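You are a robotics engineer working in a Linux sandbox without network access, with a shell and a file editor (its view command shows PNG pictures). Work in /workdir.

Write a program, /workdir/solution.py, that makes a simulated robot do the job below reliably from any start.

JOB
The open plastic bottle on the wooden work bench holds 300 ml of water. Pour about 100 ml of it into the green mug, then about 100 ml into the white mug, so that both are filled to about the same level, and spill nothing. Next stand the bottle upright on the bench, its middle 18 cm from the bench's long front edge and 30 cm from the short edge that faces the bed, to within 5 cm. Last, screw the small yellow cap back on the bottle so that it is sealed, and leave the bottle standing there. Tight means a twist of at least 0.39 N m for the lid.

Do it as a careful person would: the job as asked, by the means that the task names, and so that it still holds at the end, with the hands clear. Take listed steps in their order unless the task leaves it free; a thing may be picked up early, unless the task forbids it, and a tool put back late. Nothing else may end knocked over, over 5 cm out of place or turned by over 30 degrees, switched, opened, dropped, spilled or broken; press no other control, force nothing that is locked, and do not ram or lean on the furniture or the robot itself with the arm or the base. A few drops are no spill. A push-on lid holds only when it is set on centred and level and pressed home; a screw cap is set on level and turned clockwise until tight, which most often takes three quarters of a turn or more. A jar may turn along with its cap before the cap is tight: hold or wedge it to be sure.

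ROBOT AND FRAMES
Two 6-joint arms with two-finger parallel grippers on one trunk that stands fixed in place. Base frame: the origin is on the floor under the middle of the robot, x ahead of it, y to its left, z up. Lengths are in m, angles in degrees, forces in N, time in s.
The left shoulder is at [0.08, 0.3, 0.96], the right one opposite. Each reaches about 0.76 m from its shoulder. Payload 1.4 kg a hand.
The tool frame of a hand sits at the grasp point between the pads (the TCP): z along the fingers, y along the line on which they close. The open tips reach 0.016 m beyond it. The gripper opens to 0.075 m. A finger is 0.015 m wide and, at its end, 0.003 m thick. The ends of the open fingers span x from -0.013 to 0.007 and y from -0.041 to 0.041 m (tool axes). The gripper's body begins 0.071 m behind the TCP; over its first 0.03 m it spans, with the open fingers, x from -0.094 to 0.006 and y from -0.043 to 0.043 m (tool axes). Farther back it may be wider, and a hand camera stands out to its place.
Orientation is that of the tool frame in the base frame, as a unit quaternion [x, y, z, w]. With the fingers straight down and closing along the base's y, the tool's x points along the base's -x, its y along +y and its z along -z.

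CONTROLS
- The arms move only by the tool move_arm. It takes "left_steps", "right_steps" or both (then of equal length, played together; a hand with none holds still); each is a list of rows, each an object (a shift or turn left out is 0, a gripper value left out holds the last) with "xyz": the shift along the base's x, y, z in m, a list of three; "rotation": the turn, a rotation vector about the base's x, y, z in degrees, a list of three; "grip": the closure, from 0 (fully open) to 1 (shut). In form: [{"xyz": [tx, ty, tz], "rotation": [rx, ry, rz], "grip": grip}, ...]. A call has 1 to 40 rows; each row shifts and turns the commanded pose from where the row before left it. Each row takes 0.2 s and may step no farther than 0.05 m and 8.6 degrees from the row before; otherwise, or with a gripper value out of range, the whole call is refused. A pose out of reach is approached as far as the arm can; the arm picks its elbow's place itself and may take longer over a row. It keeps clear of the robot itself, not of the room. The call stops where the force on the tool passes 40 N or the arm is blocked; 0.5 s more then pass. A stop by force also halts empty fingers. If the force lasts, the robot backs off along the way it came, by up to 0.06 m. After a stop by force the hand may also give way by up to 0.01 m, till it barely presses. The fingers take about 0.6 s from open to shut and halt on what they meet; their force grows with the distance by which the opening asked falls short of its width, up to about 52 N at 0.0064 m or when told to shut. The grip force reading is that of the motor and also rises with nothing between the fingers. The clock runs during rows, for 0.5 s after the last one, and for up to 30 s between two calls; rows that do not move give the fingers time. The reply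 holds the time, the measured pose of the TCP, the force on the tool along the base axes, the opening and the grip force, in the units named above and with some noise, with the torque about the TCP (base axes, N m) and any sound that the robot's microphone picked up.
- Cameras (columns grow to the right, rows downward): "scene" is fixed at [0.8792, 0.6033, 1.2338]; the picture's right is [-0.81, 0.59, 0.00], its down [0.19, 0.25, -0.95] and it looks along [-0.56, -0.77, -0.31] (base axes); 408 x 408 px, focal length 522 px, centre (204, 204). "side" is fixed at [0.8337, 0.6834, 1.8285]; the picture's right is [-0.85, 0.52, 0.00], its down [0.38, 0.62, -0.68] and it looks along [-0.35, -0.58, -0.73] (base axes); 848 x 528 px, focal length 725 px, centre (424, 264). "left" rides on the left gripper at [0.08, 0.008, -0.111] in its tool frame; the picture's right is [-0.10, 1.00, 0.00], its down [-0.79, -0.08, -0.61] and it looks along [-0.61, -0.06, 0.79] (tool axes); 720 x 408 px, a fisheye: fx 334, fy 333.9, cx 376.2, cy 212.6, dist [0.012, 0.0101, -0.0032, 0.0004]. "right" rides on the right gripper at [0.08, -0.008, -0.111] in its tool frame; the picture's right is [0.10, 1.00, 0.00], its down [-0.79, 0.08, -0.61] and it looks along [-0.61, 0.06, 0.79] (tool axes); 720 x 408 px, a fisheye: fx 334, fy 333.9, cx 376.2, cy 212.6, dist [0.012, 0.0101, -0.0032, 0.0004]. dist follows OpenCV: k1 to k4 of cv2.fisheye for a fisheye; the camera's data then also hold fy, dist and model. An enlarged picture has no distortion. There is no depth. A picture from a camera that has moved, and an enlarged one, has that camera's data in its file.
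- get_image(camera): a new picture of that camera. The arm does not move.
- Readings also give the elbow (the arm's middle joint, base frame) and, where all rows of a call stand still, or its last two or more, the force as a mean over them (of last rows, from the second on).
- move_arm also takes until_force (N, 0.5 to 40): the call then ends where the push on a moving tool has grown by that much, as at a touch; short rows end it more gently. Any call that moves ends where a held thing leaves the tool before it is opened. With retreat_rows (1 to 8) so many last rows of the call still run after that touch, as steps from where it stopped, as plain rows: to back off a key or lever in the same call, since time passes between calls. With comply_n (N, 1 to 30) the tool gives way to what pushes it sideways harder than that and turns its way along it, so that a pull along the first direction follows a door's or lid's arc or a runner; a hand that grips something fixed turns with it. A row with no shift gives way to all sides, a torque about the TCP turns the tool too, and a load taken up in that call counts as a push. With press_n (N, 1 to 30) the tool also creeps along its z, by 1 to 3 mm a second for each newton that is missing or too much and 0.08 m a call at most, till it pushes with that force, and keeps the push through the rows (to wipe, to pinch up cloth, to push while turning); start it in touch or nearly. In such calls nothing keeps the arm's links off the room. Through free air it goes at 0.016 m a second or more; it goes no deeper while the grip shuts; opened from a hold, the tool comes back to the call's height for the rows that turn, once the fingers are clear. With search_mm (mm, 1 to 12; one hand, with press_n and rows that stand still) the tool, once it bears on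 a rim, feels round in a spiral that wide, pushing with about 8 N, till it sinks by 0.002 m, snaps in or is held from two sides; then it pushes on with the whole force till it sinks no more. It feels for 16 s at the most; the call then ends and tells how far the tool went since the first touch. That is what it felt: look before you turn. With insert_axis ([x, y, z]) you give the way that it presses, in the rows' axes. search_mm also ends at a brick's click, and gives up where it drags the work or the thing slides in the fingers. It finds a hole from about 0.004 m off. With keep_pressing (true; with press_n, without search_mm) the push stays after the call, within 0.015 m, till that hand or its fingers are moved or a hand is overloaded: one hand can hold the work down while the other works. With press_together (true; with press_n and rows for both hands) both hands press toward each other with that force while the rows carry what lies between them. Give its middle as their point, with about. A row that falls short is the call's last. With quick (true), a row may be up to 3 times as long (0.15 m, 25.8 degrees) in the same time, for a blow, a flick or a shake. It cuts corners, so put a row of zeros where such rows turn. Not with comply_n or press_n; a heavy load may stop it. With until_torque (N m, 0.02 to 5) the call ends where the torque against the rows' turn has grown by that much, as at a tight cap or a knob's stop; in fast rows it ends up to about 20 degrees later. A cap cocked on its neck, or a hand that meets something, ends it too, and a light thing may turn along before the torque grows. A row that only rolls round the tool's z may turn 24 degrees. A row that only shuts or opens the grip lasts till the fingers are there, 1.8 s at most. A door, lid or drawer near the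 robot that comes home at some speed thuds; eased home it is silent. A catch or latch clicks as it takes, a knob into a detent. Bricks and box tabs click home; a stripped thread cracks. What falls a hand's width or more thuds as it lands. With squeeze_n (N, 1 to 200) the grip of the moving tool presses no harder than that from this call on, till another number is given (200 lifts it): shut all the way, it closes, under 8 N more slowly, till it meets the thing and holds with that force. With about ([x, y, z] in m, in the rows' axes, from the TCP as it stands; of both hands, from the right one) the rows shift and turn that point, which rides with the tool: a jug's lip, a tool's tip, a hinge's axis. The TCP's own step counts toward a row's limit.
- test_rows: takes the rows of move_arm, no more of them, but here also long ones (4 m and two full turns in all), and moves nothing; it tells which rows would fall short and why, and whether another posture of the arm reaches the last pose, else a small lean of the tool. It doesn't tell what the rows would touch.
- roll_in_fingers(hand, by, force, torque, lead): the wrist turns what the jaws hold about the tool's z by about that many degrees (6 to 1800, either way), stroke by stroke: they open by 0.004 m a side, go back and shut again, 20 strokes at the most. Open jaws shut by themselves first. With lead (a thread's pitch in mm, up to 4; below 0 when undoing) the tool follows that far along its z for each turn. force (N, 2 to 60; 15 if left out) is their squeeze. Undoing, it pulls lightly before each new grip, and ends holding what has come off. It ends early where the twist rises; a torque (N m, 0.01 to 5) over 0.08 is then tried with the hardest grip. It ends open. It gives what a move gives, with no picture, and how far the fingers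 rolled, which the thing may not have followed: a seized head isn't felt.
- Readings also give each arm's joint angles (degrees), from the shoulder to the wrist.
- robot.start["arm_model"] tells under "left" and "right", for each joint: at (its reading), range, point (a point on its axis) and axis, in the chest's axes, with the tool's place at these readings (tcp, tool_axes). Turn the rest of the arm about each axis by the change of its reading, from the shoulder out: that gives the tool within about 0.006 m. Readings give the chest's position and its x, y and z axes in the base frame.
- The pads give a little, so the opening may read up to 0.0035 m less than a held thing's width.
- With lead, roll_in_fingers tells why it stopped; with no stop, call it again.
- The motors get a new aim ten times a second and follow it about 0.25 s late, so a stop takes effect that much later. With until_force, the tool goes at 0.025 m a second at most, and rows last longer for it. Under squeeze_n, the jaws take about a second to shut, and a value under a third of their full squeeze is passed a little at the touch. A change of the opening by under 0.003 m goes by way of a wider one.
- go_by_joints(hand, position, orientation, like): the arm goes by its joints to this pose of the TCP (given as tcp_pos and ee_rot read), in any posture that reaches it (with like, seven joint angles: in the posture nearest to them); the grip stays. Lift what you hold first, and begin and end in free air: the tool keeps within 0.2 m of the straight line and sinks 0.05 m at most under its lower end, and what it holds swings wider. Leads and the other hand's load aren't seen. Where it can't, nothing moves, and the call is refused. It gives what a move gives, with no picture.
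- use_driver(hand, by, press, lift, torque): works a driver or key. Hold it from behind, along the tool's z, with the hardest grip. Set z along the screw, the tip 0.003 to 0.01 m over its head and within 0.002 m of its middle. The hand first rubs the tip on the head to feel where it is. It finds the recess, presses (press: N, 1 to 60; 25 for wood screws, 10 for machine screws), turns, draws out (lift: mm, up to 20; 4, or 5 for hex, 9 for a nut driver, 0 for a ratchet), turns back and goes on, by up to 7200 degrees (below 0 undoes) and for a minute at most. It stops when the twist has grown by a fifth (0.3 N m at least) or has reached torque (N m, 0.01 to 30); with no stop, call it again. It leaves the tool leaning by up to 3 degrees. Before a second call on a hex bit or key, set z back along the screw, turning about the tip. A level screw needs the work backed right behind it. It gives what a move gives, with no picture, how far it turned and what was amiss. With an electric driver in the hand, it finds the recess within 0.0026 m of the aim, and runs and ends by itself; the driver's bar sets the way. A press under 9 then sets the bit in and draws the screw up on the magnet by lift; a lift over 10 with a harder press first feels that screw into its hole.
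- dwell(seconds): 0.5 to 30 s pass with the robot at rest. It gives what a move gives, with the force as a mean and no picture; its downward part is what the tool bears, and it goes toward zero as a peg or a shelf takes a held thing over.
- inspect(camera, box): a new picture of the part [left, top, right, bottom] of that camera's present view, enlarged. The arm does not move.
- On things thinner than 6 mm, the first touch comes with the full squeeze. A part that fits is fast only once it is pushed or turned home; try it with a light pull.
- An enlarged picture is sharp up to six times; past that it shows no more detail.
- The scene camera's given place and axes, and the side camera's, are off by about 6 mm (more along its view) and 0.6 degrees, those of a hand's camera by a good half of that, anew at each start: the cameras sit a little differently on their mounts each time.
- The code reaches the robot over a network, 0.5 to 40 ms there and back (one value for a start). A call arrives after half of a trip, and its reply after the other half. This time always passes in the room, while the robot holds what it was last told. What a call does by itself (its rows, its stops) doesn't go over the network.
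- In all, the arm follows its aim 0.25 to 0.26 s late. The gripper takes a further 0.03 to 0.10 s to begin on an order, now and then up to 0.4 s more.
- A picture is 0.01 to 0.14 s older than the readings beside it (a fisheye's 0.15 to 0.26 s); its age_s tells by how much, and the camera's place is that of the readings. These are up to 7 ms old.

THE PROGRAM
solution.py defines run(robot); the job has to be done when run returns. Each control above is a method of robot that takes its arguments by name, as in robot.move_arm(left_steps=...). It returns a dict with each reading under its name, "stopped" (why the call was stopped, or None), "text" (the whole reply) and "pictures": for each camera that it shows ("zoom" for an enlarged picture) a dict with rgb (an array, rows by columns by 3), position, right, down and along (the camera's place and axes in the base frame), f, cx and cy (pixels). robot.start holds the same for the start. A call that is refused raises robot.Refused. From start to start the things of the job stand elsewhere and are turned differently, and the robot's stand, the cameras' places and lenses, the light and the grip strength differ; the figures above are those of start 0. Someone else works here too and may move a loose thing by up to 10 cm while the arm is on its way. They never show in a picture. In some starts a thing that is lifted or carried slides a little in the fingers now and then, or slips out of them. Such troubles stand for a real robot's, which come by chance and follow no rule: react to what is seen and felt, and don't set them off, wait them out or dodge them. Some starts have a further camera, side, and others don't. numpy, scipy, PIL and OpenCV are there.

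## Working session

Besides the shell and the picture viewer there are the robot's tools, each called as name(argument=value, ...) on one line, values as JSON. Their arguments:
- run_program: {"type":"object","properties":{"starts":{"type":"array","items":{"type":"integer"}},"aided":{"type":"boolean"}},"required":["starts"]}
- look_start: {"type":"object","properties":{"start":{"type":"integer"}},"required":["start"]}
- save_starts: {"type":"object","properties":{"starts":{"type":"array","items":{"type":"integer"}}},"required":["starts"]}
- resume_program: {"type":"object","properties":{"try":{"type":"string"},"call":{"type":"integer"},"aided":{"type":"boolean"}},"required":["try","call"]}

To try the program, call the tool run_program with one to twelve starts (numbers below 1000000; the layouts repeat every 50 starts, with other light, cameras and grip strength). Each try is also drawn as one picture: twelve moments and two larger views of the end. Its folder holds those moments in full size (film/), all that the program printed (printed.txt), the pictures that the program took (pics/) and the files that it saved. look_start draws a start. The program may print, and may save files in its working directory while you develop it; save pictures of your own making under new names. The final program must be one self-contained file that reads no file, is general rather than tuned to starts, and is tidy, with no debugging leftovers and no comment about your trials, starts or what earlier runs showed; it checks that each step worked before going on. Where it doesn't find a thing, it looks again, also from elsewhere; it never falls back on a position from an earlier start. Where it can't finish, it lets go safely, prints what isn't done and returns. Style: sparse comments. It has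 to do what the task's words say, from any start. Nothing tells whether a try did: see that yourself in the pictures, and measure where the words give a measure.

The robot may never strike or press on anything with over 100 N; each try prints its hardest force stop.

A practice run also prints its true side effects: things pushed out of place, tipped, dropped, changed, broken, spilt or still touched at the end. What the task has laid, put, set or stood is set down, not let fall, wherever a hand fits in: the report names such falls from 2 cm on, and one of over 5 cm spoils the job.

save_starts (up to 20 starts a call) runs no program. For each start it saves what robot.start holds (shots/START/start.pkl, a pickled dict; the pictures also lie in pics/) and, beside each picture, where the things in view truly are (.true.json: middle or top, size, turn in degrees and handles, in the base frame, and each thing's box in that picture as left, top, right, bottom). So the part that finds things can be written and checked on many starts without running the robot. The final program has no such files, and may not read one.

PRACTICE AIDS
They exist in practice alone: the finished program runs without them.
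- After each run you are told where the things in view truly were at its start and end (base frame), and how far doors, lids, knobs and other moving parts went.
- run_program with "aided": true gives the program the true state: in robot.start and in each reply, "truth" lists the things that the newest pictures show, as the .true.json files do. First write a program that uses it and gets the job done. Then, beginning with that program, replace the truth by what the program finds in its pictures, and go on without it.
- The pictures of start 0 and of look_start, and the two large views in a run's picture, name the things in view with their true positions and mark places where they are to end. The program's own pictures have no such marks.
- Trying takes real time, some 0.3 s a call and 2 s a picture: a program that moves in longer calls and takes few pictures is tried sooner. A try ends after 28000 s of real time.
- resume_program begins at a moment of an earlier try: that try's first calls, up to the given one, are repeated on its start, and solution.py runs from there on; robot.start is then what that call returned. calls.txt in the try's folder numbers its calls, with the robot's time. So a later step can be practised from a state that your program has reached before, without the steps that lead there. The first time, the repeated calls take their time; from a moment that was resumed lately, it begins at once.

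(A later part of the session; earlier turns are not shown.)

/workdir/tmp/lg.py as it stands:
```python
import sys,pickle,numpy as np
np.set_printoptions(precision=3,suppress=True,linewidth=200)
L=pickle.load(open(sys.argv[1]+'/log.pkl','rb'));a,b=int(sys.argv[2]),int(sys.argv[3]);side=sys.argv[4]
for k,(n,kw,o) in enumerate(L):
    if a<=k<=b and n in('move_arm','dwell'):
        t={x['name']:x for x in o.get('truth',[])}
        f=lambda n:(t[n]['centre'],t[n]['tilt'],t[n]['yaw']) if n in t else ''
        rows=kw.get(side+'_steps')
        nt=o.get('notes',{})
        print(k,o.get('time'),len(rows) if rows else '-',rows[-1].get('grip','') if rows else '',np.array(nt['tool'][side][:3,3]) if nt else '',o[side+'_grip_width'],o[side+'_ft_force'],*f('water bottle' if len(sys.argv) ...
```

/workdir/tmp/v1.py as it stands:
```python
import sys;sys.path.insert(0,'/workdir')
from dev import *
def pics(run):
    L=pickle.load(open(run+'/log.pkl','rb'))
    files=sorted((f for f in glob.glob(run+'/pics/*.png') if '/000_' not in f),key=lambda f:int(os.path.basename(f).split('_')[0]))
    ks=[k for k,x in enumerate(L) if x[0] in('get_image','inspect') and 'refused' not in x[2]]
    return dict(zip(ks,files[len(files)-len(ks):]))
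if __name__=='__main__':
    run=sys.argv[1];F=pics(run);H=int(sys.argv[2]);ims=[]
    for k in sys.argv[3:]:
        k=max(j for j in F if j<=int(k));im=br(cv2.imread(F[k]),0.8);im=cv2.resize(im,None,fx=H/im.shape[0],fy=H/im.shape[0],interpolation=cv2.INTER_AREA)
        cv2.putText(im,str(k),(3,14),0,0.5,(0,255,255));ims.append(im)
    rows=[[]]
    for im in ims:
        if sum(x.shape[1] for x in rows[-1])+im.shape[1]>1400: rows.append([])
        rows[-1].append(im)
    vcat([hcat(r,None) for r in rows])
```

View /workdir/runs/023_start248/film.png

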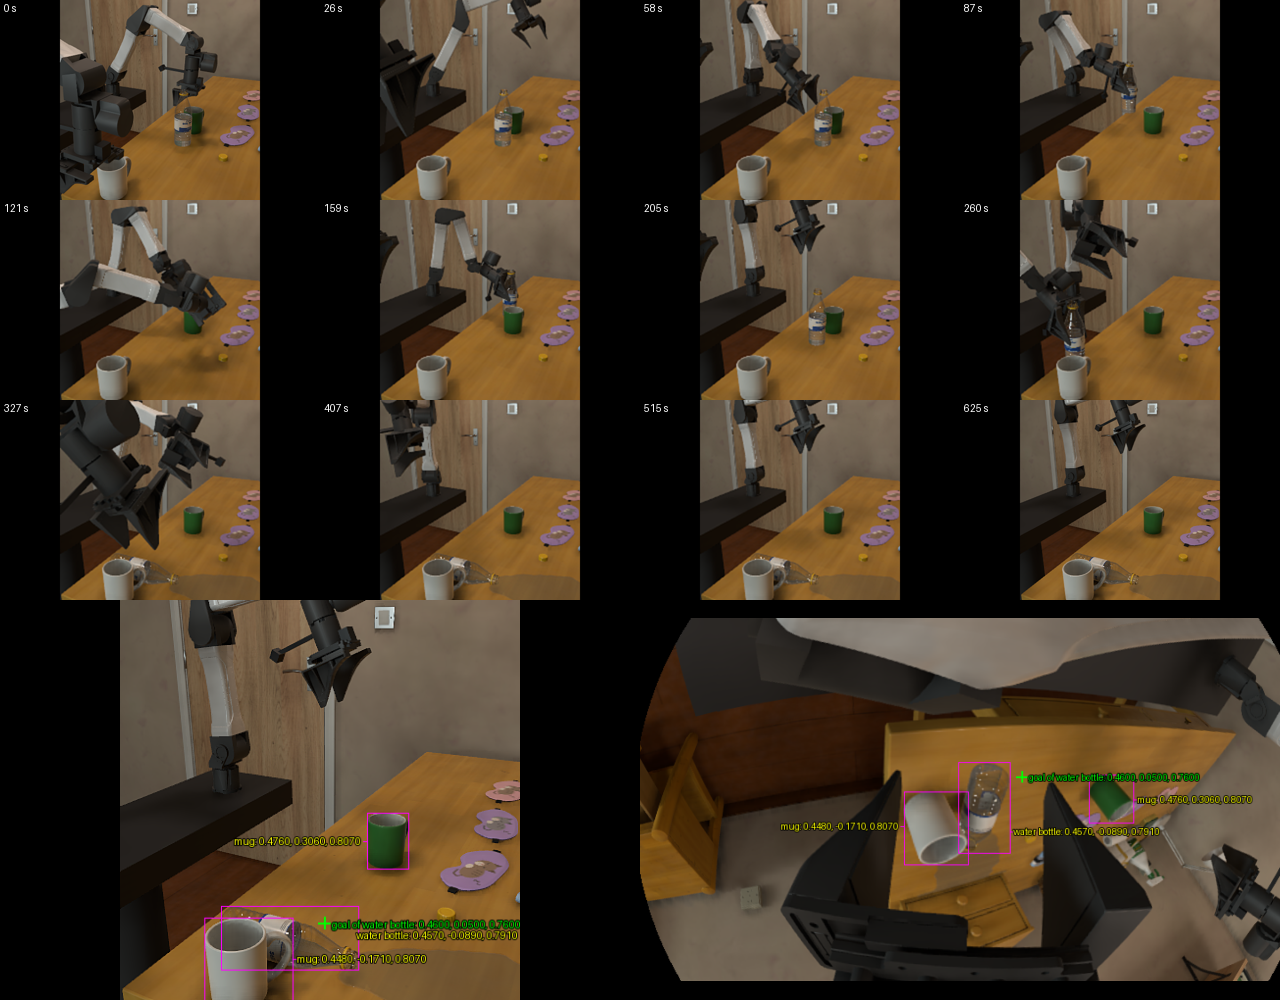

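```bash
cd /workdir; python3 tmp/lg.py runs/023_start248 216 262 right | cut -c1-150; grep -E "hold|grip|stood" runs/023_start248/say.txt | cut -c1-130 | head -30; python3 tmp/v1.py runs/023_start248 280 60 193 196 202 216 226 229 232 240
```

```text
216 260.2 27  [ 0.357 -0.08   0.875] 0.0585 [-1.0, -2.7, -1.0] [0.348, -0.08, 0.884] 3 -1.0 
217 261.3 3  [ 0.359 -0.079  0.866] 0.0585 [-0.6, -0.2, 1.0] [0.349, -0.079, 0.875] 2 -1.0 
218 262.1 1  [ 0.358 -0.08   0.862] 0.0585 [0.8, 0.6, 0.0] [0.349, -0.08, 0.871] 2 -1.0 
219 263.4 4  [ 0.358 -0.081  0.858] 0.0585 [-1.5, -3.7, 2.0] [0.348, -0.081, 0.867] 2 -1.0 
220 264.5 3  [ 0.359 -0.08   0.858] 0.0585 [-0.8, -0.6, 4.8] [0.35, -0.08, 0.867] 2 -1.0 
221 265.2 1  [ 0.359 -0.08   0.858] 0.0585 [0.4, 0.0, -1.1] [0.35, -0.08, 0.867] 2 -1.0 
222 266.4 2 0.0 [ 0.359 -0.08   0.858] 0.0751 [-0.7, -1.0, 0.3] [0.348, -0.078, 0.867] 1 -1.0 
223 268.7 26  [ 0.332 -0.075  0.853] 0.0751 [2.5, -0.4, -2.5] [0.347, -0.078, 0.866] 0 -1.0 
224 273.8 -  [ 0.332 -0.075  0.852] 0.0751 [1.8, 0.2, -2.7] [0.347, -0.078, 0.866] 0 -1.0 
226 275.5 -  [ 0.332 -0.075  0.853] 0.0751 [1.5, -0.1, -2.6] [0.347, -0.078, 0.866] 0 -1.0 
227 281.3 26  [ 0.388 -0.085  0.837] 0.0751 [-0.2, 0.3, 0.5] [0.369, -0.086, 0.869] 12 -1.0 
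228 282.2 2 0.0 [ 0.388 -0.085  0.837] 0.0751 [-1.1, -0.2, 2.8] [0.369, -0.086, 0.869] 12 -1.0 
229 290.8 40  [ 0.363 -0.075  0.835] 0.0751 [2.2, 2.3, -2.3] [0.462, -0.085, 0.792] 90 100.0 
230 291.7 2 0.0 [ 0.363 -0.075  0.835] 0.0751 [2.5, 1.3, -1.3] [0.462, -0.085, 0.792] 90 100.0 
232 293.4 -  [ 0.363 -0.075  0.835] 0.0751 [1.8, 2.3, -2.1] [0.462, -0.085, 0.792] 90 100.0 
233 298.9 25  [ 0.419 -0.086  0.819] 0.0751 [-1.6, -0.7, 2.3] [0.462, -0.085, 0.792] 90 100.0 
234 299.8 2 0.0 [ 0.419 -0.086  0.819] 0.0751 [-0.3, 0.3, 1.6] [0.462, -0.085, 0.792] 90 100.0 
235 307.4 35  [ 0.395 -0.079  0.818] 0.0751 [2.9, 2.3, -1.8] [0.456, -0.089, 0.791] 90 93.0 
236 308.3 2 0.0 [ 0.395 -0.079  0.818] 0.0751 [2.3, 1.6, -2.0] [0.456, -0.089, 0.791] 90 93.0 
238 316.9 40  [ 0.386 -0.304  1.073] 0.0751 [3.2, 0.7, 1.3] [0.457, -0.089, 0.791] 90 93.0 
240 322.9 -  [ 0.386 -0.304  1.073] 0.0751 [0.9, 0.2, 0.7] [0.457, -0.089, 0.791] 90 93.0 
242 327.3 22  [ 0.601 -0.337  1.058] 0.0751 [-3.8, 0.5, -3.1] [0.457, -0.089, 0.791] 90 93.0 
244 333.2 -  [ 0.602 -0.338  1.059] 0.0751 [0.7, 0.8, 0.1] [0.457, -0.089, 0.791] 90 93.0 
245 334.2 34  [ 0.602 -0.338  1.052] 0.0751 [1.7, 1.3, -1.3] [0.457, -0.089, 0.791] 90 93.0 
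246 336.9 2 0.0 [ 0.602 -0.338  1.052] 0.0751 [2.6, 0.4, -1.5] [0.457, -0.089, 0.791] 90 93.0 
247 338.0 40  [ 0.599 -0.338  1.046] 0.0751 [2.8, 1.3, -2.3] [0.457, -0.089, 0.791] 90 93.0 
248 340.7 11  [ 0.494 -0.29   0.921] 0.0751 [7.8, -1.8, 1.2] [0.457, -0.089, 0.791] 90 93.0 
251 342.1 3  [ 0.432 -0.278  0.864] 0.0751 [6.2, -3.0, -0.3] [0.457, -0.089, 0.791] 90 93.0 
254 343.4 2  [ 0.382 -0.269  0.831] 0.0751 [1.8, -0.6, -0.1] [0.457, -0.089, 0.791] 90 93.0 
257 344.6 2  [ 0.331 -0.263  0.804] 0.0751 [4.2, -0.3, -1.0] [0.457, -0.089, 0.791] 90 93.0 
260 345.7 1  [ 0.3   -0.26   0.792] 0.0751 [4.5, -0.9, -1.8] [0.457, -0.089, 0.791] 90 93.0 
grip left 0.0596 29.6 <[0.474, 0.17, 0.867] 0 67>
  hold 53 0.9203 0.0003 0.4069 0.0596 [0.4719 0.1696 0.8823] 0.7505 <[0.472, 0.171, 0.881] 1 67>
  hold 55 0.8955 0.0001 0.0931 0.0596 [0.4699 0.1707 0.9366] 1.4201 <[0.47, 0.173, 0.935] 1 67>
  hold 58 0.8846 0.0004 0.2953 0.0596 [0.4203 0.1924 0.9408] 1.1965 <[0.42, 0.193, 0.939] 1 62>
  hold 61 0.832 0.0002 0.1281 0.0596 [0.3707 0.2152 0.9465] 0.2707 <[0.37, 0.215, 0.945] 1 56>
  hold 64 0.7441 0.0009 1.0472 0.0596 [0.3645 0.2815 0.9408] 0.1282 <[0.363, 0.283, 0.939] 1 49>
  hold 67 0.7206 0.0009 1.1711 0.0596 [0.3877 0.3348 0.9424] 0.7689 <[0.387, 0.336, 0.94] 1 44>
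  hold 70 0.7224 0.0004 0.3648 0.0596 [0.4122 0.3876 0.9425] 0.4038 <[0.411, 0.389, 0.94] 1 40>
  hold 73 0.7026 0.0005 0.431 0.0596 [0.416  0.3894 0.8897] 0.2954 <[0.415, 0.391, 0.887] 0 40>
  hold 78 0.7331 0.0005 0.7595 0.0596 [0.4181 0.3801 0.8678] 54.3435 <[0.417, 0.382, 0.866] 55 37>
  hold 81 0.7109 0.0008 2.8105 0.0592 [0.4115 0.3896 0.8622] 71.1107 <[0.411, 0.392, 0.861] 71 33>
  hold 91 0.7084 0.0009 3.1389 0.0592 [0.4121 0.3912 0.873 ] 82.3903 <[0.411, 0.394, 0.872] 83 33>
  hold 100 0.7478 0.0007 2.8482 0.0592 [0.4128 0.3919 0.8753] 84.4555 <[0.411, 0.395, 0.874] 85 32>
  hold 109 0.7619 0.0007 2.4975 0.0592 [0.413  0.3914 0.8779] 86.5556 <[0.411, 0.394, 0.877] 87 32>
  hold 135 0.7168 0.0008 3.0311 0.0592 [0.4161 0.3888 0.9424] 0.4326 <[0.416, 0.39, 0.94] 1 38>
  hold 138 0.7017 0.0011 3.6578 0.0592 [0.3848 0.3453 0.9488] 1.3077 <[0.384, 0.347, 0.946] 1 43>
  hold 141 0.7528 0.0016 4.0575 0.0592 [0.3522 0.2998 0.9532] 2.3308 <[0.351, 0.302, 0.95] 1 48>
  hold 144 0.7972 0.0024 0.8265 0.0592 [0.3707 0.2377 0.9414] 3.7595 <[0.37, 0.239, 0.942] 2 55>
  hold 147 0.7786 0.0044 3.0555 0.0592 [0.4129 0.1971 0.9419] 5.6271 <[0.414, 0.199, 0.945] 1 60>
  hold 150 0.7805 0.0034 1.5432 0.0592 [0.4487 0.1641 0.9122] 3.7611 <[0.449, 0.166, 0.914] 1 63>
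  hold 153 0.7959 0.0034 1.4122 0.0592 [0.4473 0.1643 0.888 ] 3.6299 <[0.448, 0.166, 0.889] 1 63>
stood [0.4515 0.1658] <[0.451, 0.168, 0.866] 0 63>
grip right 0.0585 32.3 <[0.451, 0.168, 0.867] 0 63>
  hold 197 0.9472 0.0003 0.2144 0.0585 [0.4542 0.1664 0.8863] 0.1555 <[0.45, 0.168, 0.885] 0 63>
  hold 199 0.7756 0.002 2.2143 0.0585 [0.431  0.1097 0.8768] 1.4104 <[0.428, 0.111, 0.875] 1 50>
  hold 202 0.5596 0.006 2.7575 0.0585 [0.4064 0.0569 0.8752] 2.344 <[0.405, 0.057, 0.874] 3 36>
  hold 205 0.595 0.0055 3.5894 0.0585 [0.3831 0.0048 0.8786] 3.1571 <[0.382, 0.004, 0.878] 3 21>
  hold 208 0.5793 0.0068 1.5961 0.0585 [ 0.3606 -0.0461  0.8769] 1.2401 <[0.36, -0.048, 0.878] 3 7>
  hold 211 0.6609 0.0038 5.7565 0.0585 [ 0.349  -0.0729  0.8789] 5.4424 <[0.348, -0.076, 0.878] 3 0>
  hold 216 0.6717 0.0066 9.2906 0.0585 [ 0.3527 -0.0797  0.8692] 51.7892 <[0.353, -0.081, 0.867] 54 11>
```

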